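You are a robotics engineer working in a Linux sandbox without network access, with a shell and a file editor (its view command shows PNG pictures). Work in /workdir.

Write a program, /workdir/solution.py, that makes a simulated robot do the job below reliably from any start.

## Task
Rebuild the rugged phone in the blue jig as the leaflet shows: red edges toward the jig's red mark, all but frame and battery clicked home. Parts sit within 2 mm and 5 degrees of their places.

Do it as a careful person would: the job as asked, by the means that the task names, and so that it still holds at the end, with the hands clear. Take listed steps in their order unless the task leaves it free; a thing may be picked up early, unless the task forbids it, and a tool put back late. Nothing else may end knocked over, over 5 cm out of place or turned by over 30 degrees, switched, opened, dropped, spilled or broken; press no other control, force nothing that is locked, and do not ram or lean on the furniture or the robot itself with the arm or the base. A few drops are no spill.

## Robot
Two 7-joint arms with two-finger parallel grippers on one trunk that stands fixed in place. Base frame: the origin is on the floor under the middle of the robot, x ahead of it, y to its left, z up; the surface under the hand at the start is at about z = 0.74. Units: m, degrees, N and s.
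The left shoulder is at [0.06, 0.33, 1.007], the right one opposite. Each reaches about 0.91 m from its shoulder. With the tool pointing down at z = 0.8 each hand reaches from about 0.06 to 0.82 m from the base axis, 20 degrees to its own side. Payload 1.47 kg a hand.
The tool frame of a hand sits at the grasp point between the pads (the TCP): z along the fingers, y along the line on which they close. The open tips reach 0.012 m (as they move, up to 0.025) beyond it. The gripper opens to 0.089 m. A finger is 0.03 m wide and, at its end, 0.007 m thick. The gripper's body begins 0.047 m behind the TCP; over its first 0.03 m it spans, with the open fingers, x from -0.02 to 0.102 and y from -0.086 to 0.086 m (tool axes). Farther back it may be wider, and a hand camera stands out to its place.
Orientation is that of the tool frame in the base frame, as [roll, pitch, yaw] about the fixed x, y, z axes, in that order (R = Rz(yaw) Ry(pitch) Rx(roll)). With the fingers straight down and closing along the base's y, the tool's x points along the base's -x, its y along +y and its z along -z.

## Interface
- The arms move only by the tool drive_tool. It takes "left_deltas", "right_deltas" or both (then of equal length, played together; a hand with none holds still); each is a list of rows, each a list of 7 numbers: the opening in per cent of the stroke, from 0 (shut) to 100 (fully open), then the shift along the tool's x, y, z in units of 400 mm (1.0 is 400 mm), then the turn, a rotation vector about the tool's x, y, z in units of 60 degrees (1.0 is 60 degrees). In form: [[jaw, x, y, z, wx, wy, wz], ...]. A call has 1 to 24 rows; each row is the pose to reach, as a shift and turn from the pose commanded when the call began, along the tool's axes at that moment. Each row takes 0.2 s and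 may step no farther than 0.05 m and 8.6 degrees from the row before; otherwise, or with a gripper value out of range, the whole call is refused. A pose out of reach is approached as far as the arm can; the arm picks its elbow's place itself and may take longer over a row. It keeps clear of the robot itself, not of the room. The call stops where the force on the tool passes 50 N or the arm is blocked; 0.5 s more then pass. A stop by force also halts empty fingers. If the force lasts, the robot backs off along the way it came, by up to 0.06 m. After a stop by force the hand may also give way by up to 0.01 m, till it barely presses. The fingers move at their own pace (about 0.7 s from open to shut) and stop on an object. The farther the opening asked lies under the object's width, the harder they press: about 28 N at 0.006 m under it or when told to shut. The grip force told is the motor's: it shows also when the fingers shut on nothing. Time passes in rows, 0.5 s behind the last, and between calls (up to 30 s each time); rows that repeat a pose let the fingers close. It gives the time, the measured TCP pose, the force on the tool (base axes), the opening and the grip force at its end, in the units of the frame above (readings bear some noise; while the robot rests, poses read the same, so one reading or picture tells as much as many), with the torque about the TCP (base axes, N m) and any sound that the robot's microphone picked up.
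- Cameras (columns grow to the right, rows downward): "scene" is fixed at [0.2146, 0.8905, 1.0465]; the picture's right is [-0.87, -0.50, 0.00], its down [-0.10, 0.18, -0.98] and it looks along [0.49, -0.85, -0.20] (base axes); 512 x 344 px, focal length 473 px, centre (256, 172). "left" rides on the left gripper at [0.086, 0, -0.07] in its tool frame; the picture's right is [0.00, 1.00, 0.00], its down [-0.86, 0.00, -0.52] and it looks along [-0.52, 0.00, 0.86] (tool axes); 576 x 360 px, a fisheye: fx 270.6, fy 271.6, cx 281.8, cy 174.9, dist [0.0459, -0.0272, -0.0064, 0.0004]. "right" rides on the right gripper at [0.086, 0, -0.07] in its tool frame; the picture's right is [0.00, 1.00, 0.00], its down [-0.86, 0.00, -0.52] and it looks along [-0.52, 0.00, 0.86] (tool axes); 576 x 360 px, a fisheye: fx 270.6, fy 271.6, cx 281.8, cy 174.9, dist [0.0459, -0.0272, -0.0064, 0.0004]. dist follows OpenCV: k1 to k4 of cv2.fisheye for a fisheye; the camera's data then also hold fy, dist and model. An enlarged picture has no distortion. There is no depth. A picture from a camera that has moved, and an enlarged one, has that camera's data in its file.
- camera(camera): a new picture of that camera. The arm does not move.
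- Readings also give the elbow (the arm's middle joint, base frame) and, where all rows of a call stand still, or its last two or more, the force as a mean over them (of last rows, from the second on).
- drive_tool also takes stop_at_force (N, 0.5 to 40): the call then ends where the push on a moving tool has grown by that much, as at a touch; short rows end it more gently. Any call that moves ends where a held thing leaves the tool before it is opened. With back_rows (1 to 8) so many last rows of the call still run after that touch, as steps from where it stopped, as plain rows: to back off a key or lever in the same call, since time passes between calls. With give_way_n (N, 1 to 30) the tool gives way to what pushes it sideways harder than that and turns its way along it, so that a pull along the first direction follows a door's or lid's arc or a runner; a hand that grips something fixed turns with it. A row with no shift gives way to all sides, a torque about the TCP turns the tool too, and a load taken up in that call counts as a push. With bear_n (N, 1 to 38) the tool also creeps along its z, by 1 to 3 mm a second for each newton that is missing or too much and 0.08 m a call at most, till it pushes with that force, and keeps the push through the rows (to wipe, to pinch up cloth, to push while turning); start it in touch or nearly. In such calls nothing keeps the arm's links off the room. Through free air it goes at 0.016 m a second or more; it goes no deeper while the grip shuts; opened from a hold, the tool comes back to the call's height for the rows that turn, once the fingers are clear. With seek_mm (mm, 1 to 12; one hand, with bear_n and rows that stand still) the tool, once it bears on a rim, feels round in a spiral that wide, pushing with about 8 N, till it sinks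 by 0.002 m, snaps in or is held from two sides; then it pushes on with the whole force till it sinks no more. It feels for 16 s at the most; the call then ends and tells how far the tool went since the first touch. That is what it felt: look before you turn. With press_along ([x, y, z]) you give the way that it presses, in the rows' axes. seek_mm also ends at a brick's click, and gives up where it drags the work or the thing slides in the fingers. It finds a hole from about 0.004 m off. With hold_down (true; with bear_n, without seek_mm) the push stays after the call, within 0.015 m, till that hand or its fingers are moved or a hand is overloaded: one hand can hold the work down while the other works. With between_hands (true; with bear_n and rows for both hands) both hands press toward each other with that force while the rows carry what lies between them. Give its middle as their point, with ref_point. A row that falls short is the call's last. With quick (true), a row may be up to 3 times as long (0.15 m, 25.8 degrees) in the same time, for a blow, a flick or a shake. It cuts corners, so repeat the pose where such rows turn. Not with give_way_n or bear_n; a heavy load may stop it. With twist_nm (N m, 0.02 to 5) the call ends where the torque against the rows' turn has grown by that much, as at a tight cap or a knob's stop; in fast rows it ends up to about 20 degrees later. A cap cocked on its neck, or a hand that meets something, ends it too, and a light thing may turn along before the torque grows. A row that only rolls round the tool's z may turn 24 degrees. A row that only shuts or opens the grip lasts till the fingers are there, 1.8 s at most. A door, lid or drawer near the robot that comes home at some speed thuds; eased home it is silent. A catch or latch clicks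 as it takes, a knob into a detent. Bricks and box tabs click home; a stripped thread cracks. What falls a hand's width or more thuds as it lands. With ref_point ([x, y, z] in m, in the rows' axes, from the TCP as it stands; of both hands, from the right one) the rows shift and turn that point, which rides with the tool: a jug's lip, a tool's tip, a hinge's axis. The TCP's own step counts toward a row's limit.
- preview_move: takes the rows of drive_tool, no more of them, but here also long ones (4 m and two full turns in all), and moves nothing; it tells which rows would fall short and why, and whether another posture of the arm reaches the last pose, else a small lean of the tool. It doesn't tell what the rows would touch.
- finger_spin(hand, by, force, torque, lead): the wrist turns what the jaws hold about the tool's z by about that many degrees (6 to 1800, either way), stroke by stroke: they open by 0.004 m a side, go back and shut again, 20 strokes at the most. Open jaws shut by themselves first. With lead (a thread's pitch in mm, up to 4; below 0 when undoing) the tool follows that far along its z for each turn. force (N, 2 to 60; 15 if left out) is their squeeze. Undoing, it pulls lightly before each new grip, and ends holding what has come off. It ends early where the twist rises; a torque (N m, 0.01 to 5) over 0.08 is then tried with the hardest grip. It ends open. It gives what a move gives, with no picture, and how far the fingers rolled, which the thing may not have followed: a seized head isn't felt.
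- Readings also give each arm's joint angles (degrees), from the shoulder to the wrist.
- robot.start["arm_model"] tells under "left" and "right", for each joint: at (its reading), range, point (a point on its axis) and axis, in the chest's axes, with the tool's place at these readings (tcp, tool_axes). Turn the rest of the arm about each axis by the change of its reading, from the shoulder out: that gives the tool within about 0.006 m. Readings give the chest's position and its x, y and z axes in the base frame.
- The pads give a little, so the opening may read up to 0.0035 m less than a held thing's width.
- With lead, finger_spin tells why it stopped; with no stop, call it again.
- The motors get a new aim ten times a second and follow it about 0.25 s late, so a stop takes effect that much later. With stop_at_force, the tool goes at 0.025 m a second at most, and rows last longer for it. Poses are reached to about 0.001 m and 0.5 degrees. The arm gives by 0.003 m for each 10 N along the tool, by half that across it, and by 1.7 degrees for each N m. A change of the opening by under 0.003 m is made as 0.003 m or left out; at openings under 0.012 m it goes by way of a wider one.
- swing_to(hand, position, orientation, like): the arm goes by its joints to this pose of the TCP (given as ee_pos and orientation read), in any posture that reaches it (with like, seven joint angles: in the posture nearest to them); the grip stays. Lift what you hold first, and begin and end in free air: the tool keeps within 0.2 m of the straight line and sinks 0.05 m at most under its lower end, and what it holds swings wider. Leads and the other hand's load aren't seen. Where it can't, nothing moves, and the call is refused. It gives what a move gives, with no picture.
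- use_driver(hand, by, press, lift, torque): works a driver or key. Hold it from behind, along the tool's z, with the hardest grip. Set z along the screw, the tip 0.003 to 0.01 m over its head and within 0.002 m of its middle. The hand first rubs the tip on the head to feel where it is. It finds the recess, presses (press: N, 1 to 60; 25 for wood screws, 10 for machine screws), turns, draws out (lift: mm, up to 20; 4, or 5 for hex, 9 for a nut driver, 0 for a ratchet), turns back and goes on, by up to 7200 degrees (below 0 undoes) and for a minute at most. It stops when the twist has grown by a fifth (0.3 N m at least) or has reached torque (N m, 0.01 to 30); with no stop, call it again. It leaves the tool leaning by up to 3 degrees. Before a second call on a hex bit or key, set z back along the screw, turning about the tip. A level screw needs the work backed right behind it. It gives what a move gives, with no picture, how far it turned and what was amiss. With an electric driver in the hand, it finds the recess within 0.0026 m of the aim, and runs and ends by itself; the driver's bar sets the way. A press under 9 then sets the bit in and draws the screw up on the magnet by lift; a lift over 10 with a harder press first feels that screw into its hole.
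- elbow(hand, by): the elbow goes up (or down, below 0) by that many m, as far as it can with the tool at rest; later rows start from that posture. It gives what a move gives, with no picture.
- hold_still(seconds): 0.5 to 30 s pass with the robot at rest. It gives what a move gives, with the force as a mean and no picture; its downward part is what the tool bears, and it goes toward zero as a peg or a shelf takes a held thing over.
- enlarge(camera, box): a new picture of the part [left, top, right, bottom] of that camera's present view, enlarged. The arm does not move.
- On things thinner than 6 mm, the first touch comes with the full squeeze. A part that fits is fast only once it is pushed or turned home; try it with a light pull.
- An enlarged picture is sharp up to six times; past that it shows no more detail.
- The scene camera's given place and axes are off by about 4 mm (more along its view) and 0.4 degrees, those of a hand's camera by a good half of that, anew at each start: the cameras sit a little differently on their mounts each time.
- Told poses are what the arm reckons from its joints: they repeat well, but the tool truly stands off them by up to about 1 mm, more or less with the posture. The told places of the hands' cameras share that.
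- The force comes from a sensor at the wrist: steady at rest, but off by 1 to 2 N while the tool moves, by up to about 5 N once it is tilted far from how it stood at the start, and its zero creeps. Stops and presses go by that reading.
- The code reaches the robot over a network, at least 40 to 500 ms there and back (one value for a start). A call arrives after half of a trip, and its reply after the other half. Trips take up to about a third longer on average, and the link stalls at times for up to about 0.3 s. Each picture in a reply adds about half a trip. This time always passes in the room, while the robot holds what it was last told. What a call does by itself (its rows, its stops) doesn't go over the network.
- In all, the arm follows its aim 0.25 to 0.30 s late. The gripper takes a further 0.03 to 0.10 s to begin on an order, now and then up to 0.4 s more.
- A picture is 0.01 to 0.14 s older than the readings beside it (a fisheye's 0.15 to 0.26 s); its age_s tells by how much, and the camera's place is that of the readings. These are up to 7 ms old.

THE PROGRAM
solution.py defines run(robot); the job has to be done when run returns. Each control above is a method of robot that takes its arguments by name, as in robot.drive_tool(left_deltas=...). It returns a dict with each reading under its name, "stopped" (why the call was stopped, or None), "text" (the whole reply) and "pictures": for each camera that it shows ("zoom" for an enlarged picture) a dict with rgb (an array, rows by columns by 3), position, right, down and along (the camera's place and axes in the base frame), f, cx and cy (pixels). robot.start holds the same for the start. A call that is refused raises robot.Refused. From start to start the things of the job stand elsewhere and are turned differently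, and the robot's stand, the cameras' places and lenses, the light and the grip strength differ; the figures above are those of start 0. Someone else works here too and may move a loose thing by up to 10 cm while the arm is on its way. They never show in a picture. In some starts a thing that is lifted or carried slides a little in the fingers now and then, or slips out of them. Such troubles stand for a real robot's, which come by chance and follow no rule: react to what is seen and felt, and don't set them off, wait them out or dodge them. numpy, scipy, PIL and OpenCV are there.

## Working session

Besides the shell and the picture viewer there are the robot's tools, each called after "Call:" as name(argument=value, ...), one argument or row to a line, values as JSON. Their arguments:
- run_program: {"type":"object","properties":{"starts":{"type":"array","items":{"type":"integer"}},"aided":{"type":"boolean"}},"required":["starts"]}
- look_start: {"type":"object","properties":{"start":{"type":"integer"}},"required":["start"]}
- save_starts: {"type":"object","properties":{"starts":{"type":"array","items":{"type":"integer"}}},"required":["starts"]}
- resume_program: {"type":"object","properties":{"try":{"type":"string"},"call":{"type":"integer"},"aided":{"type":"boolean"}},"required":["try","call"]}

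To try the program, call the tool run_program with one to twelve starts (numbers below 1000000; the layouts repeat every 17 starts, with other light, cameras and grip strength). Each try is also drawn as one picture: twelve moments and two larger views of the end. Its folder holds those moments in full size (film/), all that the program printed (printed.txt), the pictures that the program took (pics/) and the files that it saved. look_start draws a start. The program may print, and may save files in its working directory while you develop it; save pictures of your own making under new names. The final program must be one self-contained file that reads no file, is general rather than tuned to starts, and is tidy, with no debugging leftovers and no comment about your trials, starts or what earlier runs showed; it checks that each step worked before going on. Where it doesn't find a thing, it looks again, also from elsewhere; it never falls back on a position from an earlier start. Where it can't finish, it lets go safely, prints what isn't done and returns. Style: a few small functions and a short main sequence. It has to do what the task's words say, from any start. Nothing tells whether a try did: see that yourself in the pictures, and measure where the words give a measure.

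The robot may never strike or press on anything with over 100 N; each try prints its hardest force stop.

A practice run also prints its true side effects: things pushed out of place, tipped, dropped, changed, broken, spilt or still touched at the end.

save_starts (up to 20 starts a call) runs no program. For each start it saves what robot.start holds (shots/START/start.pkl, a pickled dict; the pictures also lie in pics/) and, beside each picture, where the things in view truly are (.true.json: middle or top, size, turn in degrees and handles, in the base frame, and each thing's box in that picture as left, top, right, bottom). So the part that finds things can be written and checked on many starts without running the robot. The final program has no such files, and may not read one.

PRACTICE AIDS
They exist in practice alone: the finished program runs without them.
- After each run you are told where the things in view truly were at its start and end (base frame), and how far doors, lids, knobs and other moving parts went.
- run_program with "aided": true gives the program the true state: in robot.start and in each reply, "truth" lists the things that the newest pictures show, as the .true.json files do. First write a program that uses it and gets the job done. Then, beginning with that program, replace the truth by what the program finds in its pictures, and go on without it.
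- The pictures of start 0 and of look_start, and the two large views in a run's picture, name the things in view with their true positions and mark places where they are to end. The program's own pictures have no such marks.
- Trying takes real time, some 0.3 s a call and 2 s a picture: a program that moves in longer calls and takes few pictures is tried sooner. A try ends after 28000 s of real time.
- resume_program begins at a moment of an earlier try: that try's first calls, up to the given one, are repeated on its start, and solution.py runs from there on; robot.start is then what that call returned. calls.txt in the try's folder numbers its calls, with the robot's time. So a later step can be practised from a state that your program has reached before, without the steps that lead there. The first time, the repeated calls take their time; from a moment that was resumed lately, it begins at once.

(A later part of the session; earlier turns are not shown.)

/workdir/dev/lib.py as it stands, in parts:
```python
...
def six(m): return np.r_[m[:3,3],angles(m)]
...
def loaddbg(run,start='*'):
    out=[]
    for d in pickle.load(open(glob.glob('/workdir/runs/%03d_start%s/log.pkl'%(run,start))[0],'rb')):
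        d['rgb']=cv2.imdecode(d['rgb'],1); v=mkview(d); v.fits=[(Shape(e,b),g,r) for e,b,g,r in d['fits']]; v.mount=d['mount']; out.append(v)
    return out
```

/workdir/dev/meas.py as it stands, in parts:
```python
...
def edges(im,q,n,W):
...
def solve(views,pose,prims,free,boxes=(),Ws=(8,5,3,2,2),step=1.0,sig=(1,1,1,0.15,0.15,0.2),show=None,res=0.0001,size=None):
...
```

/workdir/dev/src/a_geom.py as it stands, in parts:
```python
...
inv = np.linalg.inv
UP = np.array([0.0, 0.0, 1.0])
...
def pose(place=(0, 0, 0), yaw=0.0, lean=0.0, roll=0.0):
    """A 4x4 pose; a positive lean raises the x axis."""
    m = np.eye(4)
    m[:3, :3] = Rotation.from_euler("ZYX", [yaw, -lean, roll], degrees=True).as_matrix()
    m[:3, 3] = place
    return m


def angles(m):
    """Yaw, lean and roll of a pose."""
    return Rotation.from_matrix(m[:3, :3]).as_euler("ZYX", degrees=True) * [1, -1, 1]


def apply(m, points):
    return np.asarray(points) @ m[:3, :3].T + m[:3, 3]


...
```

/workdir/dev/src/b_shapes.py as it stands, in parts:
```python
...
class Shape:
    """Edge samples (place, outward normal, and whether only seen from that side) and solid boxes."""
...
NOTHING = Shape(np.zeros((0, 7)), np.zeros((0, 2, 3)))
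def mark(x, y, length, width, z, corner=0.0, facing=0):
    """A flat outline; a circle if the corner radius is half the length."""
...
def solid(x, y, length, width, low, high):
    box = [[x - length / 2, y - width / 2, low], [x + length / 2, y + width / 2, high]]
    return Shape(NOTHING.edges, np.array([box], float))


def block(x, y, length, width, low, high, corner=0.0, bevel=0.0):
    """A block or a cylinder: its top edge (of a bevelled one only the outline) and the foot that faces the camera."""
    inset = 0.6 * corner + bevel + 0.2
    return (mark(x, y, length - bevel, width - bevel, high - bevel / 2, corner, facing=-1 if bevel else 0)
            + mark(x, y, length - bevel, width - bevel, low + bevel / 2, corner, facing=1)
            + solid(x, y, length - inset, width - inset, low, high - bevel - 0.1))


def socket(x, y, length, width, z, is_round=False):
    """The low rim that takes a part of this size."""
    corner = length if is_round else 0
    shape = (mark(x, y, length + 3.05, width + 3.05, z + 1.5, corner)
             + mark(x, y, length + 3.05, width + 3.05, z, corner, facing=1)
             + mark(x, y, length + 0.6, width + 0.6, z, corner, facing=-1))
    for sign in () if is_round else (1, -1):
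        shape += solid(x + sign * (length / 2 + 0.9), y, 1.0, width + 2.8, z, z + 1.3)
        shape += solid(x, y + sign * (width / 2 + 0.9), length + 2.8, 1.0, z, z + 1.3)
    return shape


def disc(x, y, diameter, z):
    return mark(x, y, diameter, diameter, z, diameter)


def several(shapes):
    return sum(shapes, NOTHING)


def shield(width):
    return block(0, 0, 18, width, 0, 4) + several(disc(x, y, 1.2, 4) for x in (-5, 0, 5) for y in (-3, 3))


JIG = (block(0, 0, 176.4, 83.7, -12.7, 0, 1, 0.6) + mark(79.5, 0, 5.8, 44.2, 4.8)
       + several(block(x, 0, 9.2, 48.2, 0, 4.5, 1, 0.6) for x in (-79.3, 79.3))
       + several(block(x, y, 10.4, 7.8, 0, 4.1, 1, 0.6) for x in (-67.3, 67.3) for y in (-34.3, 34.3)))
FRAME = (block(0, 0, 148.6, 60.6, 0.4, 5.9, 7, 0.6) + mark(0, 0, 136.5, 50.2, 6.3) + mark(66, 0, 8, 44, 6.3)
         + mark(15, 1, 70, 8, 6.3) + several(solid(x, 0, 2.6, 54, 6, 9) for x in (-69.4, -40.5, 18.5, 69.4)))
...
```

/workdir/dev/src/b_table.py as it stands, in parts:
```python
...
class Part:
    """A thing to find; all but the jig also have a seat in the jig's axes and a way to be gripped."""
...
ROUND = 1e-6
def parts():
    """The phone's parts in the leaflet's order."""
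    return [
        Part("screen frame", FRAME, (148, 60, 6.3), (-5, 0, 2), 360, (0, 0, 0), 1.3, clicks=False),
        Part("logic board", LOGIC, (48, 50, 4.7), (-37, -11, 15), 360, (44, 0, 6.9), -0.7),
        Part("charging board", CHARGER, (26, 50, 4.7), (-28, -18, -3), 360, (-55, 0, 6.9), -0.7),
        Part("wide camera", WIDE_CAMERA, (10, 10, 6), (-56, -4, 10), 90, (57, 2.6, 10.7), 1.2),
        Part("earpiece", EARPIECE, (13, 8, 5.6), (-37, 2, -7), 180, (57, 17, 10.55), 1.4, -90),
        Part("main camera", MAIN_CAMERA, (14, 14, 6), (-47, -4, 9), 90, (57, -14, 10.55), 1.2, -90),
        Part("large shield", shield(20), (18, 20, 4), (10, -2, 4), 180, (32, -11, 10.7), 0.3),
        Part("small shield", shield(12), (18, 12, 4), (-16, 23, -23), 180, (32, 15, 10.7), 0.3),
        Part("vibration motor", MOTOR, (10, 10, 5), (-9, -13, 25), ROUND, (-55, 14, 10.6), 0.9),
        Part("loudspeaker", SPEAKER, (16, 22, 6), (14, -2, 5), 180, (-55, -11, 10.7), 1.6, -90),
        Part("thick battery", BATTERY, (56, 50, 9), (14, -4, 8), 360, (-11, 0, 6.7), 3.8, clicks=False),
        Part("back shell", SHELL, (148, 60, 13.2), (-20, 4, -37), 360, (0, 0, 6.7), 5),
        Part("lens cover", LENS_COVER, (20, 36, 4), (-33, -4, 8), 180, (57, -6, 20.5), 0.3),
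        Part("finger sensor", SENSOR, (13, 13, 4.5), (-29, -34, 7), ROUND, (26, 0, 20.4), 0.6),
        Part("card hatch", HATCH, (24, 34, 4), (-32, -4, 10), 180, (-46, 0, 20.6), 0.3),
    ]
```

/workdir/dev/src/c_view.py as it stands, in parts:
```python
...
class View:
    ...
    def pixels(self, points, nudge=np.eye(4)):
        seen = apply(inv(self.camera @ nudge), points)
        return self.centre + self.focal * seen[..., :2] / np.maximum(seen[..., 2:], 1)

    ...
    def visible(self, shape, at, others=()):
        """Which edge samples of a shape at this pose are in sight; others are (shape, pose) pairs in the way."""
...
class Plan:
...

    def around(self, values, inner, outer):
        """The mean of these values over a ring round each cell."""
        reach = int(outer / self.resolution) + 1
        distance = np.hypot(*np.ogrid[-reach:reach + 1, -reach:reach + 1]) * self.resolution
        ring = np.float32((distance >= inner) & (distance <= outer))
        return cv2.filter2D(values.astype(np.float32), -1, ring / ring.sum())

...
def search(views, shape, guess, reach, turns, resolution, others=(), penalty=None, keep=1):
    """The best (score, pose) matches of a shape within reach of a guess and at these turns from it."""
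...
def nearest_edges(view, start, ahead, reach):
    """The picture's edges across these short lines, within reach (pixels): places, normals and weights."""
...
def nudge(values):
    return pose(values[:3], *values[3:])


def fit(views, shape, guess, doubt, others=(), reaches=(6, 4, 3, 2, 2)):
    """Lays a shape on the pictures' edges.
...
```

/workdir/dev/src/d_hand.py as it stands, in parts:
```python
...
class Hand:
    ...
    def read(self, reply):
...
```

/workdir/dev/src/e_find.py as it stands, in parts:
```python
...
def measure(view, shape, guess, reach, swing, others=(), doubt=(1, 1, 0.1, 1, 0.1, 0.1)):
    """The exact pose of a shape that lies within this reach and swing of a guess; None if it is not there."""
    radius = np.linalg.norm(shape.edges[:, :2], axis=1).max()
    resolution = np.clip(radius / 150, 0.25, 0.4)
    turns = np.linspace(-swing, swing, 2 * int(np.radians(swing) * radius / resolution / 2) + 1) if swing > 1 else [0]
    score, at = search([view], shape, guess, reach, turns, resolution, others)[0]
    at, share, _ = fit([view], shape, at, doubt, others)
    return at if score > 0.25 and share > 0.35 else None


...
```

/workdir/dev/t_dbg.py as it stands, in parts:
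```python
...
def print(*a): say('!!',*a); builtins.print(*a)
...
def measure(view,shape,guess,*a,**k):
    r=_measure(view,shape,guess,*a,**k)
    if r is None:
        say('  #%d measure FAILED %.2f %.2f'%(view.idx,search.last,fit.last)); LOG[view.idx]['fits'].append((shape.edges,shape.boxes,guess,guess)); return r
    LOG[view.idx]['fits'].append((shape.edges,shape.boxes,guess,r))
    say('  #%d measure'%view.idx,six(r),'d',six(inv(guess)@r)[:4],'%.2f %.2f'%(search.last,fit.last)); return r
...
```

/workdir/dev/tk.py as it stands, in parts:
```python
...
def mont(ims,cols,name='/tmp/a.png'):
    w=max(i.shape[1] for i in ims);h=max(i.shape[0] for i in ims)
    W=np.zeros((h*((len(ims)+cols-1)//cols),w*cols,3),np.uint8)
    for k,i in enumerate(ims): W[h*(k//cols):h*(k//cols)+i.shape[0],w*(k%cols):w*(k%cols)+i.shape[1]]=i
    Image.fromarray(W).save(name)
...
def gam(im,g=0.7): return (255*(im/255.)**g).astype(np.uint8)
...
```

View /tmp/a.png

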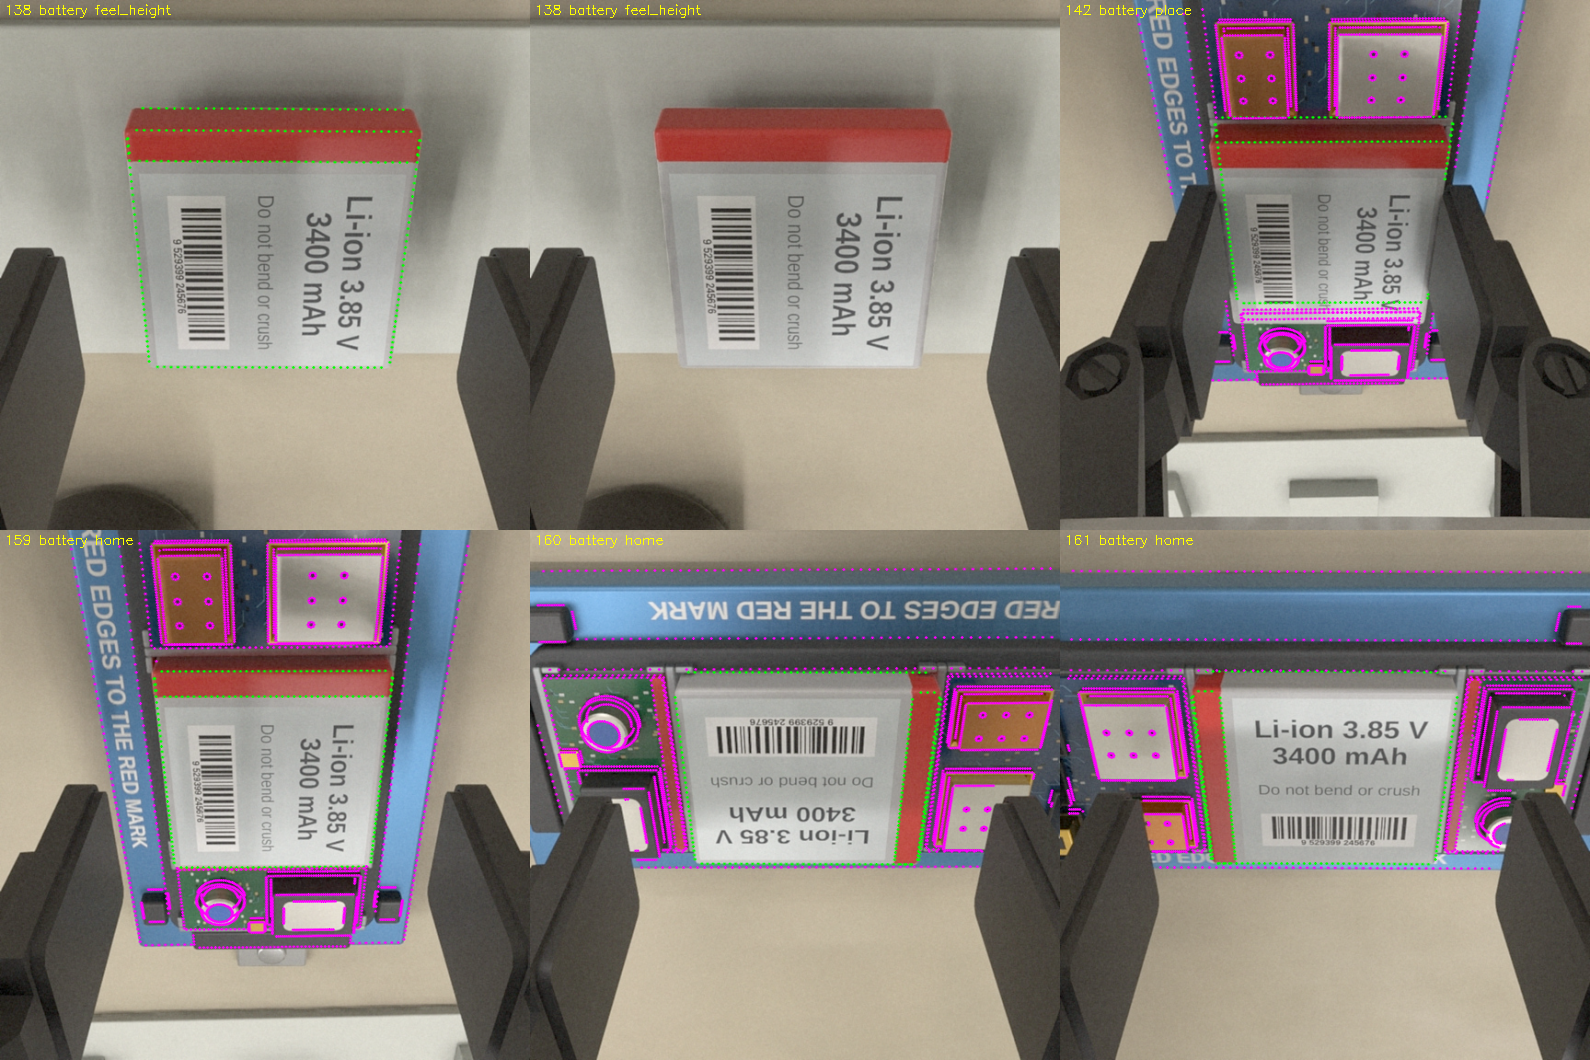

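```bash
cd /workdir/dev; cat > bun.py <<'E'
from lib import *
import sys
def bundle(par,groups,sig=(.3,.3,.2,.1,.06,.06),reaches=(6,5,4,3,2,2,2),psig=1.0):
    """groups: (views,pose,build(params)->Shape,pose sigma)"""
    names=list(par); p0=np.array([par[k] for k in names],float)+1e-3*np.random.RandomState(0).rand(len(names))
    VV=[(g,v) for g,G in enumerate(groups) for v in G[0]]
    nP,nG=len(names),len(groups); x=np.zeros(nP+6*nG+6*len(VV))
    pri=np.r_[np.full(nP,psig),np.concatenate([G[3] for G in groups]),np.tile(sig,len(VV))]
    def at(x,i):
        g=VV[i][0]; return groups[g][1]@nudge(x[nP+6*g:nP+6*g+6])@nudge(x[nP+6*nG+6*i:][:6])
    for R in reaches:
        A=[];b=[];w=[];cache={}
        for i,(g,v) in enumerate(VV):
            if g not in cache:
                sh=lambda x:groups[g][2](dict(zip(names,p0+x[:nP]))); S=sh(x)
                cache[g]=S,[(sh(x+1e-6*e).edges[:,:3]-S.edges[:,:3])/1e-6 for e in np.eye(len(x))[:nP]]
            S,dS=cache[g]
            m=at(x,i); ok=v.visible(S,m); e=S.edges[ok]
            q=v.pixels(apply(m,e[:,:3])); pl,n,ww=nearest_edges(v,q,v.pixels(apply(m,e[:,:3]+.1*np.cross(UP,e[:,3:6]))),R)
            J=np.zeros((len(e),len(x)))
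            for k in range(nP): J[:,k]=((v.pixels(apply(m,e[:,:3]+.01*dS[k][ok]))-q)*n).sum(1)*100
            for k in range(6):
                J[:,nP+6*g+k]=J[:,nP+6*nG+6*i+k]=((v.pixels(apply(m@nudge(np.eye(6)[k]*.01),e[:,:3]))-q)*n).sum(1)*100
            A.append(J);b.append(((pl-q)*n).sum(1));w.append(ww)
        A=np.vstack(A);b=np.concatenate(b);w=np.concatenate(w); d=np.zeros(len(x)); P=4/pri**2
        for _ in range(5):
            t=w/(1+((b-A@d)/(R/3))**2); d=np.linalg.solve(A.T*t@A+np.diag(P),A.T*t@b-P*x)
        x+=d
    r=b-A@d; own=abs(A[:,:nP]).sum(1)>1e-3
    out=dict(zip(names,p0+x[:nP]))
    print('  ',' '.join('%s=%.2f'%kv for kv in out.items()),'| share %.2f mad %.2f'%(np.mean(((w>.3)&(abs(r)<1.2))[own]),np.median(abs(r[(w>.3)&own]))),'jig z',[round(float(at(x,i)[2,3]-groups[g][1][2,3]),2) for i,(g,v) in enumerate(VV) if v is groups[g][0][0]][:2])
    return out,[(v,cache[g][0],at(x,i)) for i,(g,v) in enumerate(VV)]
def cam(p,s): return block(0,0,p['l'],p['l'],0,p['h'])+mark(0,0,p['d0'],p['d0'],p['h'],p['d0'],1)+disc(0,0,p['d1'],p['top'])+disc(0,0,p['d2'],p['top'])
def sock(p,x,y,l,w,z,rnd=False):
    c=l if rnd else 0
    s=mark(x,y,l+p['so'],w+p['so'],z+p['sh'],c)+mark(x,y,l+p['so'],w+p['so'],z,c,facing=1)+mark(x,y,l+p['si'],w+p['si'],z,c,facing=-1)
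    return Shape(s.edges,socket(x,y,l,w,z,rnd).boxes)
SO=dict(so=3.05,sh=1.5,si=0.6)
M=[
(dict(L=148.6,W=60.6,lo=.4,hi=5.9,l=136.5,w=50.2,top=6.3,rx=66,rl=8,rw=44,fx=15,fy=1,fl=70,fw=8),lambda p:block(0,0,p['L'],p['W'],p['lo'],p['hi'],7,0.6)+mark(0,0,p['l'],p['w'],p['top'])+mark(p['rx'],0,p['rl'],p['rw'],p['top'])+mark(p['fx'],p['fy'],p['fl'],p['fw'],p['top'])+Shape(NOTHING.edges,FRAME.boxes[1:])),
(dict(L=48,W=50,lo=2,r=2.5,a=13,b=-12,y1=-14,y2=2.6,y3=17,y4=-11,y5=15,**SO),lambda p:block(0,0,p['L'],p['W'],p['lo'],3.2)+mark(p['L']/2-p['r']/2,0,p['r'],p['W'],3.2)+mark(p['b'],p['y4'],10,14,3.2)+mark(p['b'],p['y5'],10,6,3.2)+sock(p,p['a'],p['y1'],14,14,3.2)+sock(p,p['a'],p['y2'],10,10,3.2)+sock(p,p['a'],p['y3'],13,8,3.2)+sock(p,p['b'],p['y4'],18,20,3.2)+sock(p,p['b'],p['y5'],18,12,3.2)),
(dict(L=26,W=50,lo=2,r=2.5,cx=-10.7,cy=4.3,cl=4.4,cw=4.5,ch=4.6,a=0,y1=-11,y2=14,**SO),lambda p:block(0,0,p['L'],p['W'],p['lo'],3.2)+mark(p['L']/2-p['r']/2,0,p['r'],p['W'],3.2)+block(p['cx'],p['cy'],p['cl'],p['cw'],3.2,p['ch'])+sock(p,p['a'],p['y1'],16,22,3.2)+sock(p,p['a'],p['y2'],10,10,3.2,True)),
(dict(l=10,h=5.5,top=6.3,d0=8.1,d1=6.9,d2=4.3),lambda p:cam(p,10)),
(dict(l=13,w=8,top=5.6,ml=9,mw=4),lambda p:block(0,0,p['l'],p['w'],0,p['top'])+mark(0,0,p['ml'],p['mw'],p['top'])),
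(dict(l=14,h=5.5,top=6.3,d0=12.1,d1=10.9,d2=6.4),lambda p:cam(p,14)),
(dict(l=18,w=20,top=4,d=1.2),lambda p:block(0,0,p['l'],p['w'],0,p['top'])+several(disc(x,y,p['d'],p['top']) for x in (-5,0,5) for y in (-3,3))),
(dict(l=18,w=12,top=4,d=1.2),lambda p:block(0,0,p['l'],p['w'],0,p['top'])+several(disc(x,y,p['d'],p['top']) for x in (-5,0,5) for y in (-3,3))),
(dict(l=10,top=5,d=6.8),lambda p:block(0,0,p['l'],p['l'],0,p['top'],9,0.4)+disc(0,0,p['d'],p['top'])),
(dict(l=16,w=22,top=6,ml=11,mw=16),lambda p:block(0,0,p['l'],p['w'],0,p['top'],0.5)+mark(0,0,p['ml'],p['mw'],p['top'],2)),
(dict(l=56,w=50,top=9,rx=25,rl=6,rw=49,bx=-5.5,by=-15,bl=38,bw=11),lambda p:block(0,0,p['l'],p['w'],0,p['top'],1,0.6)+mark(p['rx'],0,p['rl'],p['rw'],p['top'],1)),
(dict(l=148,w=60,lo=0,rx=71.3,rl=4.2,rw=44,d1=7.7,d2=11.7,gx=-23.3,gl=2.6,gw=40,hx=-46,cx=57,cy=-6,sx=26,**SO),lambda p:block(0,0,p['l'],p['w'],p['lo'],13.2,7)+mark(p['rx'],0,p['rl'],p['rw'],13.2)+disc(p['cx'],2.6,p['d1'],13.2)+disc(p['cx'],-14,p['d2'],13.2)+several(mark(6*i+p['gx'],0,p['gl'],p['gw'],13.2) for i in range(6))+several(mark(p['hx'],y,14,11,13.2) for y in (-7.5,7.5))+sock(p,p['hx'],0,24,34,13.2)+sock(p,p['cx'],p['cy'],20,36,13.2)+sock(p,p['sx'],0,13,13,13.2,True)),
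(dict(l=20,w=36,top=4,y=8.3,d1=10,d2=12.4),lambda p:block(0,0,p['l'],p['w'],0,p['top'],2)+several(disc(0,y,d,p['top']) for y in (-p['y'],p['y']) for d in (p['d1'],p['d2']))),
(dict(l=13,top=4.5,d=6.4),lambda p:block(0,0,p['l'],p['l'],0,p['top'],9,0.4)+disc(0,0,p['d'],p['top'])),
(dict(l=24,w=34,top=4,gl=1.6,gw=24),lambda p:block(0,0,p['l'],p['w'],0,p['top'],2)+several(mark(x,0,p['gl'],p['gw'],p['top']) for x in (-6,0,6))),
]
if __name__=='__main__':
    P=parts(); D={s:loaddbg(28,s) for s in (13,14)}; built=JIG; res=[]
    homes={s:[i for i,v in enumerate(V) if v.tag.endswith('home')] for s,V in D.items()}
    for k,(part,(par,fn)) in enumerate(zip(P,M)):
        print(part.name,part.seat,part.size); G=[]
        par=dict(par,u=part.seat[0],v=part.seat[1],z=part.seat[2]-(0.7 if k else 0.3))
        for s,V in D.items():
            H=[V[i] for i in homes[s][4*k:4*k+4]]; jig=H[0].fits[1][2].copy(); jig=pose((*jig[:2,3],753.0),angles(jig)[0])
            if k in (0,10):
                o=np.mean([(inv(v.fits[1][2])@v.fits[0][2])[:3,3] for v in H],0); off=np.r_[o[:2]-part.seat[:2],0]; print('   off',off)
            else: off=np.zeros(3)
            G.append((H,jig,lambda p,off=off:built+fn(p).at(off+(p['u'],p['v'],p['z'])),(2,2,2,1,.1,.1)))
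        for s,V in D.items():
            first=homes[s][4*k-1] if k else 0
            v=next(v for v in V[first:] if v.fits and 'feel' in v.tag); r=v.fits[0][2]; r=pose(v.fits[0][1][:3,3]*UP+r[:3,3]*[1,1,0],angles(r)[0])
            G.append(([v],r,lambda p:fn(p).at((0,0,part.size[2]-p.get('top',part.size[2]))),(2,2,.1,2,.1,.1)))
        p,shown=bundle(par,G)
        built=built+fn(p).at((p['u'],p['v'],p['z'])); res.append((p,[(v.tag,S.edges,S.boxes,m) for v,S,m in shown]))
    pickle.dump(res,open('bun.pkl','wb'))
E
time python bun.py
```

```text
screen frame (0, 0, 0) (148, 60, 6.3)
   off [-0.45  0.12  0.  ]
   off [-0.42 -0.35  0.  ]
   L=147.90 W=60.63 lo=0.70 hi=5.65 l=136.50 w=50.34 top=6.28 rx=65.48 rl=8.26 rw=44.02 fx=14.13 fy=1.00 fl=70.14 fw=7.91 u=0.90 v=-0.02 z=-0.28 | share 0.97 mad 0.13 jig z [0.17, 0.16]
logic board (44, 0, 6.9) (48, 50, 4.7)
   L=48.58 W=50.17 lo=3.00 r=2.90 a=12.90 b=-12.16 y1=-14.03 y2=2.62 y3=17.03 y4=-11.05 y5=15.04 so=3.16 sh=1.43 si=0.69 u=43.89 v=0.01 z=6.15 | share 0.88 mad 0.29 jig z [0.34, -0.04]
charging board (-55, 0, 6.9) (26, 50, 4.7)
   L=26.37 W=50.34 lo=0.90 r=2.72 cx=-10.93 cy=4.31 cl=4.51 cw=4.56 ch=4.32 a=-0.12 y1=-11.06 y2=14.01 so=3.22 sh=1.50 si=0.71 u=-54.69 v=0.04 z=6.21 | share 0.87 mad 0.36 jig z [-0.43, -0.07]
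wide camera (57, 2.6, 10.7) (10, 10, 6)
   l=10.15 h=5.75 top=6.78 d0=7.81 d1=6.87 d2=4.31 u=56.81 v=2.62 z=9.69 | share 0.69 mad 0.35 jig z [0.24, 0.05]
earpiece (57, 17, 10.55) (13, 8, 5.6)
   l=13.04 w=8.09 top=5.83 ml=9.08 mw=4.06 u=56.81 v=17.06 z=9.36 | share 0.78 mad 0.30 jig z [0.35, 0.24]
main camera (57, -14, 10.55) (14, 14, 6)
   l=14.10 h=5.80 top=6.85 d0=11.72 d1=10.86 d2=5.98 u=56.81 v=-14.04 z=9.60 | share 0.86 mad 0.30 jig z [0.49, 0.26]
large shield (32, -11, 10.7) (18, 20, 4)
   l=17.82 w=19.93 top=4.54 d=1.12 u=31.75 v=-11.01 z=9.11 | share 0.79 mad 0.58 jig z [0.04, 0.15]
small shield (32, 15, 10.7) (18, 12, 4)
   l=17.94 w=12.00 top=4.31 d=1.18 u=31.75 v=15.08 z=9.34 | share 0.73 mad 0.51 jig z [0.44, 0.26]
vibration motor (-55, 14, 10.6) (10, 10, 5)
   l=9.83 top=6.02 d=6.81 u=-55.14 v=13.99 z=9.36 | share 0.58 mad 0.49 jig z [0.11, 0.31]
loudspeaker (-55, -11, 10.7) (16, 22, 6)
   l=16.04 w=22.16 top=5.96 ml=11.21 mw=16.24 u=-54.93 v=-11.02 z=10.33 | share 0.74 mad 0.34 jig z [0.1, -0.22]
thick battery (-11, 0, 6.7) (56, 50, 9)
   off [ 0.16 -0.29  0.  ]
   off [-0.08 -0.04  0.  ]
   l=56.16 w=50.35 top=8.91 rx=25.20 rl=6.26 rw=49.69 bx=-5.50 by=-15.00 bl=38.00 bw=11.00 u=-11.29 v=-0.00 z=5.94 | share 0.83 mad 0.39 jig z [0.57, -0.04]
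back shell (0, 0, 6.7) (148, 60, 13.2)
   l=147.91 w=60.18 lo=-0.41 rx=71.49 rl=4.91 rw=44.10 d1=7.49 d2=11.59 gx=-23.03 gl=2.45 gw=40.09 hx=-45.96 cx=57.49 cy=-6.00 sx=26.41 so=3.42 sh=0.73 si=0.74 u=-0.63 v=-0.10 z=5.96 | share 0.98 mad 0.19 jig z [0.29, -0.01]
lens cover (57, -6, 20.5) (20, 36, 4)
   l=20.21 w=36.08 top=4.13 y=8.33 d1=9.96 d2=12.51 u=56.86 v=-6.12 z=19.69 | share 0.90 mad 0.19 jig z [0.42, -0.12]
finger sensor (26, 0, 20.4) (13, 13, 4.5)
   l=13.27 top=4.64 d=6.44 u=25.73 v=-0.09 z=19.24 | share 0.89 mad 0.42 jig z [0.28, 0.1]
card hatch (-46, 0, 20.6) (24, 34, 4)
   l=24.09 w=34.06 top=4.03 gl=1.72 gw=24.17 u=-46.50 v=-0.07 z=19.57 | share 0.92 mad 0.35 jig z [0.3, 0.11]
real	1m5.600s
user	1m16.006s
sys	0m2.994s
```

```bash
cd /workdir/dev; python - <<'E'
p='src/b_shapes.py'; s=open(p).read()
s=s[:s.index('FRAME = (')]+'''FRAME = (block(0, 0, 148.3, 60.6, 0.4, 5.5, 7, 0.6) + mark(0, 0, 136.5, 50.3, 6) + mark(66, 0, 8.2, 44, 6)
         + mark(14.8, 1, 70, 8, 6) + several(solid(x, 0, 2.6, 54, 6, 9) for x in (-69.4, -40.5, 18.5, 69.4)))
LOGIC = (block(0, 0, 48.3, 50.2, 2, 3.2) + mark(22.75, 0, 2.8, 50.2, 3.2) + mark(-12, -11, 10, 14, 3.2) + mark(-12, 15, 10, 6, 3.2)
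         + socket(13, -14, 14, 14, 3.2) + socket(13, 2.6, 10, 10, 3.2) + socket(13, 17, 13, 8, 3.2)
         + socket(-12, -11, 18, 20, 3.2) + socket(-12, 15, 18, 12, 3.2))
CHARGER = (block(0, 0, 26.3, 50.2, 2, 3.2) + mark(11.75, 0, 2.8, 50.2, 3.2) + block(-10.8, 4.3, 4.5, 4.5, 3.2, 4.4)
           + socket(0, -11, 16, 22, 3.2) + socket(0, 14, 10, 10, 3.2, True))
BATTERY = block(0, 0, 56.2, 50.3, 0, 9, 1, 0.6) + mark(25.1, 0, 6.2, 49.7, 9, 1)
SHELL = (block(0, 0, 148, 60.1, 0, 13.2, 7) + mark(71.2, 0, 4.6, 44, 13.2) + disc(57, 2.6, 7.5, 13.2) + disc(57, -14, 11.6, 13.2)
         + several(mark(6 * i - 23.4, 0, 2.5, 40, 13.2) for i in range(6))
         + several(mark(-46, y, 14, 11, 13.2) for y in (-7.5, 7.5))
         + socket(-46, 0, 24, 34, 13.2) + socket(57, -6, 20, 36, 13.2) + socket(26, 0, 13, 13, 13.2, True))
EARPIECE = block(0, 0, 13, 8, 0, 5.8) + mark(0, 0, 9, 4, 5.8)
SPEAKER = block(0, 0, 16, 22.1, 0, 6.2, 0.5) + mark(0, 0, 11.2, 16.2, 6.2, 2)
MOTOR = block(0, 0, 10, 10, 0, 5.2, 5, 0.4) + disc(0, 0, 6.8, 5.2)
LENS_COVER = block(0, 0, 20.1, 36.1, 0, 4.1, 2) + several(disc(0, y, d, 4.1) for y in (-8.3, 8.3) for d in (10, 12.5))
SENSOR = block(0, 0, 13.1, 13.1, 0, 4.5, 7, 0.4) + disc(0, 0, 6.4, 4.5)
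HATCH = block(0, 0, 24.1, 34.1, 0, 4, 2) + several(mark(x, 0, 1.7, 24.1, 4) for x in (-6, 0, 6))
'''
s=s.replace('''def shield(width):
    return block(0, 0, 18, width, 0, 4) + several(disc(x, y, 1.2, 4) for x in (-5, 0, 5) for y in (-3, 3))
''','''def shield(width):
    return block(0, 0, 18, width, 0, 4.2) + several(disc(x, y, 1.2, 4.2) for x in (-5, 0, 5) for y in (-3, 3))


def camera_module(side, lens):
    return (block(0, 0, side + 0.1, side + 0.1, 0, 5.8) + mark(0, 0, side - 2.1, side - 2.1, 5.8, side, facing=1)
            + disc(0, 0, side - 3.1, 6.8) + disc(0, 0, lens, 6.8))
''')
s=s.replace('3.05','3.15').replace('length + 0.6, width + 0.6','length + 0.7, width + 0.7')
open(p,'w').write(s)
p='src/b_table.py'; s=open(p).read()
s=s[:s.index('    return [\n')]+'''    return [
        Part("screen frame", FRAME, (148, 60, 6), (-5, 0, 2), 360, (0, 0, 0), 1, clicks=False),
        Part("logic board", LOGIC, (48, 50, 4.7), (-37, -11, 15), 360, (44, 0, 6.2), -0.7),
        Part("charging board", CHARGER, (26, 50, 4.7), (-28, -18, -3), 360, (-55, 0, 6.2), -0.7),
        Part("wide camera", camera_module(10, 4.3), (10, 10, 6), (-56, -4, 10), 90, (57, 2.6, 9.65), 1.2),
        Part("earpiece", EARPIECE, (13, 8, 5.8), (-37, 2, -7), 180, (57, 17, 9.55), 1.4, -90),
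        Part("main camera", camera_module(14, 6), (14, 14, 6), (-47, -4, 9), 90, (57, -14, 9.65), 1.2, -90),
        Part("large shield", shield(20), (18, 20, 4.2), (10, -2, 4), 180, (32, -11, 9.6), 0.5),
        Part("small shield", shield(12), (18, 12, 4.2), (-16, 23, -23), 180, (32, 15, 9.6), 0.5),
        Part("vibration motor", MOTOR, (10, 10, 5.1), (-9, -13, 25), ROUND, (-55, 14, 9.7), 1),
        Part("loudspeaker", SPEAKER, (16, 22, 6.2), (14, -2, 5), 180, (-55, -11, 9.9), 1.6, -90),
        Part("thick battery", BATTERY, (56, 50, 9), (14, -4, 8), 360, (-11, 0, 5.85), 3.8, clicks=False),
        Part("back shell", SHELL, (148, 60, 13.2), (-20, 4, -37), 360, (0, 0, 5.95), 5),
        Part("lens cover", LENS_COVER, (20, 36, 4.1), (-33, -4, 8), 180, (57, -6, 19.65), 0.4),
        Part("finger sensor", SENSOR, (13, 13, 4.5), (-29, -34, 7), ROUND, (26, 0, 19.35), 0.6),
        Part("card hatch", HATCH, (24, 34, 4), (-32, -4, 10), 180, (-46, 0, 19.65), 0.3),
    ]
'''
open(p,'w').write(s)
E
cat > ev.py <<'E'
from lib import *
import sys
P=parts(); show=[]
for s in (13,14):
    V=loaddbg(28,s); homes=[v for v in V if v.tag.endswith('home')]; built=JIG
    for k,part in enumerate(P):
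        row=[]
        for v in homes[4*k:4*k+4]:
            jig=v.fits[1][1]; g=jig@pose(part.seat)
            at=measure(v,part.shape,g,3,min(4,part.period/2),[(built,jig)],(1,1,.1,2,.3,.3)); sh=fit([v],part.shape,at,(1,1,.1,2,.3,.3),[(built,jig)],(2,))[1] if at is not None else 0
            j=measure(v,built,jig,2.5,0,[(part.shape,at)],(1,1,.1,.2,.05,.05)); sj=fit([v],built,j,(1,1,.1,.2,.05,.05),[(part.shape,at)],(2,))[1]
            row.append(np.r_[six(inv(j@pose(part.seat))@at)[[0,1,3]],sh,sj]); show.append((v,part.shape,at))
        r=np.array(row)
        print('%-16s mean u %5.2f v %5.2f | toward camera %5.2f %5.2f | yaw'%(part.name,*r[:,:2].mean(0),(r[0,0]-r[3,0])/2,(r[1,1]-r[2,1])/2),r[:,2].round(1),'share %.2f ref %.2f'%(r[:,3].mean(),r[:,4].mean()))
        built=built+part.shape.at(part.seat)
ims=[]
for i in map(int,sys.argv[1:]):
    v,s,r=show[i]; c=apply(r,[0,0,np.median(s.edges[:,2])]); p=v.pixels(c); h=1.25*np.linalg.norm(s.edges[:,:2],axis=1).max()*v.focal/np.linalg.norm(c-v.camera[:3,3]); k=200/h
    M=np.array([[k,0,200-k*p[0]],[0,k,200-k*p[1]]]); im=cv2.warpAffine(gam(v.rgb),M,(400,400),flags=cv2.INTER_CUBIC)
    for q in v.pixels(apply(r,s.edges[v.visible(s,r)][:,:3])): cv2.circle(im,tuple(int(a*16) for a in M@[*q,1]),14,(0,255,0),-1,cv2.LINE_AA,4)
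    ims.append(im)
if ims: mont(ims,4)
E
python ev.py 12 20 24 28 32 33 36 52
```

```text
screen frame     mean u -0.18 v  0.13 | toward camera  0.23 -0.21 | yaw [-0.1 -0.  -0.1 -0. ] share 0.97 ref 0.89
logic board      mean u -0.35 v -0.01 | toward camera  0.13  0.03 | yaw [-0. -0. -0.  0.] share 0.88 ref 0.85
charging board   mean u  0.17 v  0.06 | toward camera  0.24 -0.19 | yaw [-0.3 -0.4 -0.2 -0.3] share 0.84 ref 0.74
wide camera      mean u  0.03 v  0.03 | toward camera -0.22 -0.27 | yaw [-1.4 -1.  -2.6 -1.4] share 0.88 ref 0.86
earpiece         mean u -0.01 v  0.10 | toward camera -0.23 -0.14 | yaw [-0.   0.3 -0.5  0. ] share 0.93 ref 0.83
main camera      mean u  0.07 v  0.00 | toward camera -0.29 -0.27 | yaw [0.1 0.2 0.2 0.3] share 0.95 ref 0.87
large shield     mean u  0.00 v -0.01 | toward camera -0.21 -0.12 | yaw [-1.3 -0.6 -0.6 -0.7] share 0.95 ref 0.89
small shield     mean u -0.13 v  0.02 | toward camera -0.33  0.01 | yaw [1.3 1.3 1.2 1.1] share 0.95 ref 0.91
vibration motor  mean u  0.01 v  0.03 | toward camera -0.10 -0.06 | yaw [0.2 0.2 0.2 0.3] share 0.90 ref 0.82
loudspeaker      mean u -0.07 v  0.00 | toward camera -0.08  0.34 | yaw [-0.7  0.5  0.5  0.4] share 0.83 ref 0.76
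thick battery    mean u  0.21 v -0.39 | toward camera -0.40 -0.20 | yaw [-0.4 -0.2 -0.1 -0.3] share 0.84 ref 0.81
back shell       mean u -0.04 v -0.27 | toward camera  0.10  0.06 | yaw [ 0.  -0.   0.1  0. ] share 0.95 ref 0.80
lens cover       mean u  0.14 v  0.06 | toward camera  0.10 -0.18 | yaw [0.3 0.6 0.6 0.5] share 0.92 ref 0.71
finger sensor    mean u -0.06 v  0.06 | toward camera -0.15 -0.11 | yaw [ 0.  -0.   0.  -0.1] share 0.87 ref 0.79
card hatch       mean u -0.24 v  0.03 | toward camera -0.22 -0.02 | yaw [0.4 0.6 0.5 0.5] share 0.96 ref 0.75
screen frame     mean u -0.31 v -0.35 | toward camera  0.28  0.03 | yaw [0.1 0.  0.1 0.1] share 0.98 ref 0.89
logic board      mean u -0.31 v  0.35 | toward camera  0.20  0.17 | yaw [0.  0.  0.  0.2] share 0.89 ref 0.78
charging board   mean u  0.08 v  0.16 | toward camera  0.14 -0.01 | yaw [-0.4 -0.3 -0.2 -0.3] share 0.87 ref 0.73
wide camera      mean u  0.07 v -0.02 | toward camera -0.12 -0.07 | yaw [-1.  -0.9 -2.  -1.2] share 0.87 ref 0.90
earpiece         mean u  0.08 v  0.00 | toward camera  0.04 -0.02 | yaw [ 0.2  0.3 -0.  -0. ] share 0.95 ref 0.86
main camera      mean u  0.08 v -0.04 | toward camera -0.22 -0.11 | yaw [-0.6 -0.5 -0.5 -0.4] share 0.93 ref 0.87
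large shield     mean u  0.02 v -0.01 | toward camera -0.16 -0.03 | yaw [0.2 0.6 0.4 0.5] share 0.95 ref 0.90
small shield     mean u -0.02 v  0.08 | toward camera -0.19  0.04 | yaw [-0.5 -0.2 -0.4 -0.4] share 0.94 ref 0.90
vibration motor  mean u -0.07 v  0.06 | toward camera  0.05 -0.06 | yaw [-0.  -0.1  0.1 -0.1] share 0.88 ref 0.84
loudspeaker      mean u -0.04 v -0.08 | toward camera -0.26  0.29 | yaw [-0.3 -0.  -0.3 -0.4] share 0.82 ref 0.83
thick battery    mean u  0.07 v  0.00 | toward camera -0.28  0.09 | yaw [0.4 0.6 0.4 0.3] share 0.83 ref 0.83
back shell       mean u -0.33 v  0.02 | toward camera  0.15  0.10 | yaw [ 0.  -0.   0.1  0. ] share 0.95 ref 0.87
lens cover       mean u  0.16 v -0.02 | toward camera  0.17 -0.06 | yaw [-0.2  0.  -0.1  0.1] share 0.92 ref 0.71
finger sensor    mean u -0.06 v -0.01 | toward camera -0.12 -0.01 | yaw [-0.1 -0.1 -0.2 -0.2] share 0.89 ref 0.79
card hatch       mean u -0.25 v -0.00 | toward camera  0.03  0.05 | yaw [0.1 0.3 0.2 0.4] share 0.97 ref 0.76
```

View /tmp/a.png

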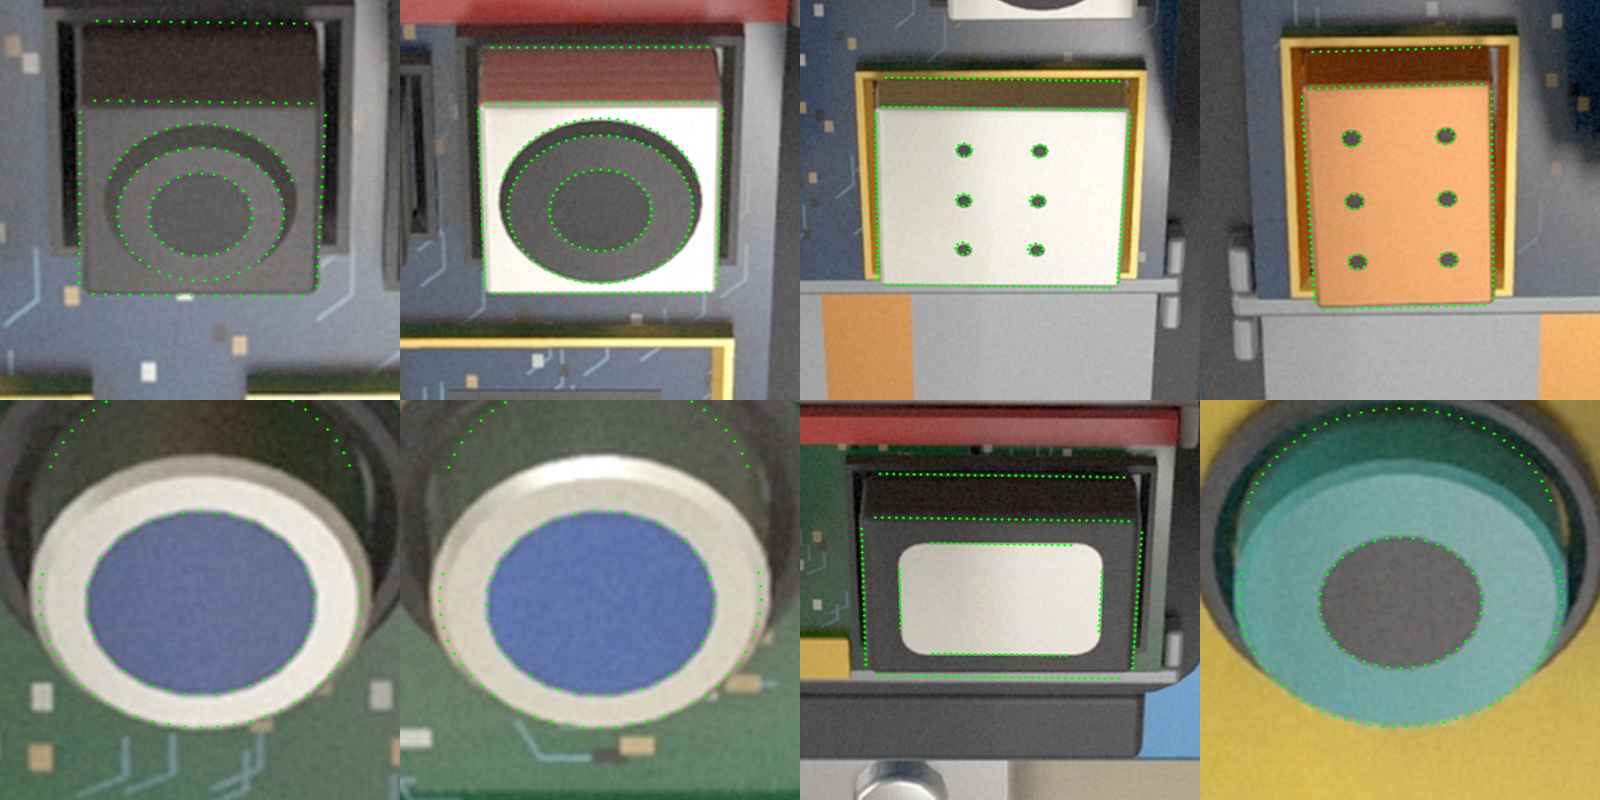

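```bash
cd /workdir/dev; python - <<'E'
p='src/e_find.py'; s=open(p).read()
s=s.replace('''    score, at = search([view], shape, guess, reach, turns, resolution, others)[0]
    at, share, _ = fit([view], shape, at, doubt, others)
    return at if score > 0.25 and share > 0.35 else None
''','''    score, start = search([view], shape, guess, reach, turns, resolution, others, lambda plan: 0.003 * plan.squares())[0]
    at, share, _ = fit([view], shape, start, doubt, others)
    if share < 0.7 and radius > 18:
        askew, better, _ = fit([view], shape, start, (3, 3, 3, 2, 3, 3), others, (12, 9, 6, 4, 3, 2))
        at, share = (askew, better) if better > share + 0.12 else (at, share)
    return at if score > 0.2 and share > 0.4 else None
''')
open(p,'w').write(s)
p='src/c_view.py'; s=open(p).read()
s=s.replace('''    def around(self, values''','''    def squares(self):
        """Each cell's squared distance from the middle."""
        return ((np.indices(self.image.shape[:2]) - self.half) ** 2).sum(0) * self.resolution ** 2

    def around(self, values''')
open(p,'w').write(s)
E
cat > ev2.py <<'E'
from lib import *
import sys,lib
P=parts(); _fit=lib.fit; S=[]
def f(*a,**k):
    r=_fit(*a,**k); S.append(r[1]); return r
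lib.fit=f
for s in (13,14):
    V=loaddbg(28,s); k=0; built=JIG; n=0
    for i,v in enumerate(V):
        if v.tag.endswith('home'):
            n+=1
            if n%4==0: built=built+P[k].shape.at(P[k].seat); k+=1
        if v.tag.endswith('place') and v.fits and k in map(int,sys.argv[1:]):
            part=P[k]; g=v.fits[0][1]; jig=v.fits[1][1]; S.clear()
            at=measure(v,part.shape,g,6,.8,[(built,jig)],(1,1,.1,.4,.3,.3))
            print(s,i,part.name[-7:],None if at is None else six(inv(g)@at).round(1),np.round(S,2))
E
python ev2.py 0 3 10 13
```

```text
13 25 n frame [ 0.5 -1.9 -3.4 -0.1 -0.2  2.1] [0.63 0.96]
13 26 n frame [-0.1 -2.1 -3.7  0.  -0.5  1.9] [0.56 0.94]
13 27 n frame [ 0.3 -2.2 -3.9  0.4 -0.6  1.8] [0.54 0.95]
13 28 n frame [ 0.2 -2.1 -3.9  0.4 -0.4  1.7] [0.54 0.96]
13 29 n frame [ 0.5 -1.9 -4.1  0.5 -0.3  1.8] [0.56 0.96]
13 58  camera [-0.2 -0.5 -0.  -0.   0.1 -0. ] [0.77]
13 59  camera [-0.7 -0.4  0.   0.  -0.   0. ] [0.82]
13 60  camera [-0.7 -0.6 -0.   0.  -0.   0. ] [0.78]
13 61  camera [-0.8 -0.7  0.  -0.  -0.   0. ] [0.9]
13 62  camera [-1.7 -0.2  0.   0.   0.   0. ] [0.73]
13 66  camera [ 1.  -0.5 -0.  -0.   0.1 -0. ] [0.76]
13 67  camera [ 2.1 -0.4 -0.  -0.1  0.1 -0. ] [0.77]
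13 139 battery [-0.6 -0.5  0.1 -0.3 -0.5 -0.1] [0.82]
13 140 battery [-0.8 -0.4  0.1 -0.3 -0.5 -0.2] [0.81]
13 141 battery [ 0.1 -0.2  2.6 -0.1 -0.1 -0.4] [0.62 0.99]
13 142 battery [ 0.3 -0.4  3.  -0.2 -0.1 -0.4] [0.56 0.92]
13 143 battery [-0.2 -0.5  3.1 -0.2 -0.3 -0.4] [0.69 0.92]
13 147 battery [-1.7 -0.6 -0.5  0.5 -3.9  0. ] [0.54 0.93]
13 148 battery [-1.7 -0.5 -0.5  0.5 -4.  -0.2] [0.55 0.97]
13 149 battery [-1.6 -0.5 -0.4  0.5 -3.9 -0.1] [0.51 0.96]
13 153 battery [ 0.9 -0.8  0.6 -0.5 -2.4  0.1] [0.62 0.83]
13 154 battery [ 0.2 -0.2  1.4 -0.  -2.6 -0.3] [0.64 0.95]
13 155 battery [ 0.4 -0.5  1.3 -0.  -2.7 -0.4] [0.69 0.95]
13 156 battery [ 0.  -0.4  1.5  0.  -2.7 -0.2] [0.68 0.95]
13 157 battery [ 0.1 -0.5  1.3 -0.1 -2.8 -0.4] [0.64 0.93]
13 185  sensor [-0.1 -0.3  0.  -0.  -0.1 -0.1] [0.93]
13 186  sensor [-0.6 -0.6  0.  -0.  -0.1 -0. ] [0.76]
13 187  sensor [-1.2 -0.5  0.  -0.  -0.1  0. ] [0.77]
13 188  sensor [-1.2 -0.5 -0.  -0.  -0.   0. ] [0.8]
13 189  sensor [ 0.4 -0.6  0.  -0.  -0.  -0. ] [0.96]
13 193  sensor [ 0.1 -0.6  0.  -0.  -0.  -0.1] [0.85]
13 194  sensor [ 0.5 -0.5  0.  -0.  -0.  -0.1] [0.82]
14 23 n frame [-1.3  0.1  0.1 -0.1  0.2  0.1] [0.98]
14 24 n frame [-1.2  0.  -0.  -0.1 -0.1  0. ] [1.]
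14 25 n frame [-0.9 -0.  -0.  -0.  -0.1  0. ] [1.]
14 26 n frame [-1.3 -0.1 -0.  -0.  -0.1  0.1] [0.99]
14 56  camera [ 1.3 -0.2 -0.  -0.   0.1 -0. ] [0.77]
14 57  camera [ 0.6  0.2  0.   0.   0.1 -0. ] [0.83]
14 58  camera [ 0.1 -0.2  0.   0.1  0.1 -0. ] [0.77]
14 59  camera [ 0.5 -0.   0.   0.   0.1 -0. ] [0.78]
14 60  camera [ 0.4  0.2 -0.   0.   0.1 -0. ] [0.81]
14 105  camera [ 0.4  0.1 -0.   0.   0.2 -0. ] [0.66]
14 106  camera [ 1.1  0.1  0.   0.   0.1 -0. ] [0.75]
14 107  camera [1.3 0.3 0.  0.  0.  0. ] [0.79]
14 108  camera [ 1.1  0.2 -0.   0.1  0.2 -0. ] [0.75]
14 109  camera [ 1.1  0.2 -0.   0.   0.  -0. ] [0.76]
14 193 battery [-1.   0.   0.   0.1 -0.4 -0. ] [0.71]
14 194 battery [ 0.1  0.4  1.8  0.2 -0.2 -0.1] [0.55 0.96]
14 195 battery [-0.4  0.1  2.3 -0.1 -0.4  0.2] [0.59 0.94]
14 196 battery [ 0.2  0.2  1.7  0.1 -0.1 -0. ] [0.7  0.98]
14 197 battery [-0.2 -0.1  2.   0.2  0.1 -0.1] [0.64 0.92]
14 201 battery [-0.8  0.3  0.   0.1  0.1  0. ] [0.75]
14 202 battery [-0.5  0.2  0.   0.3  0.1  0. ] [0.77]
14 203 battery [-0.8 -0.1  0.   0.1 -0.2 -0. ] [0.82]
14 204 battery [-0.5 -0.1  0.   0.2  0.1  0. ] [0.7]
14 205 battery [-0.6  0.1  0.   0.2  0.1  0. ] [0.75]
14 209 battery [-0.6  0.2 -0.  -0.1  0.2  0. ] [0.78]
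14 210 battery [-1.2  0.2  0.   0.  -0.2 -0. ] [0.79]
14 211 battery [-1.2  0.3  0.   0.   0.2  0.1] [0.76]
14 212 battery [-0.6  0.3  0.  -0.   0.2  0. ] [0.76]
14 213 battery [-1.2  0.2  0.   0.1 -0.2 -0.1] [0.81]
14 217 battery [-0.3  0.2  0.1 -0.  -0.4 -0.1] [0.71]
14 218 battery [ 1.1  0.2 -0.  -0.   0.  -0.1] [0.85]
14 219 battery [ 1.   0.2 -0.  -0.  -0.  -0.1] [0.88]
14 253  sensor [-0.2  0.3  0.  -0.  -0.1 -0. ] [0.87]
14 254  sensor [ 0.4  0.4  0.  -0.  -0.  -0. ] [0.87]
```

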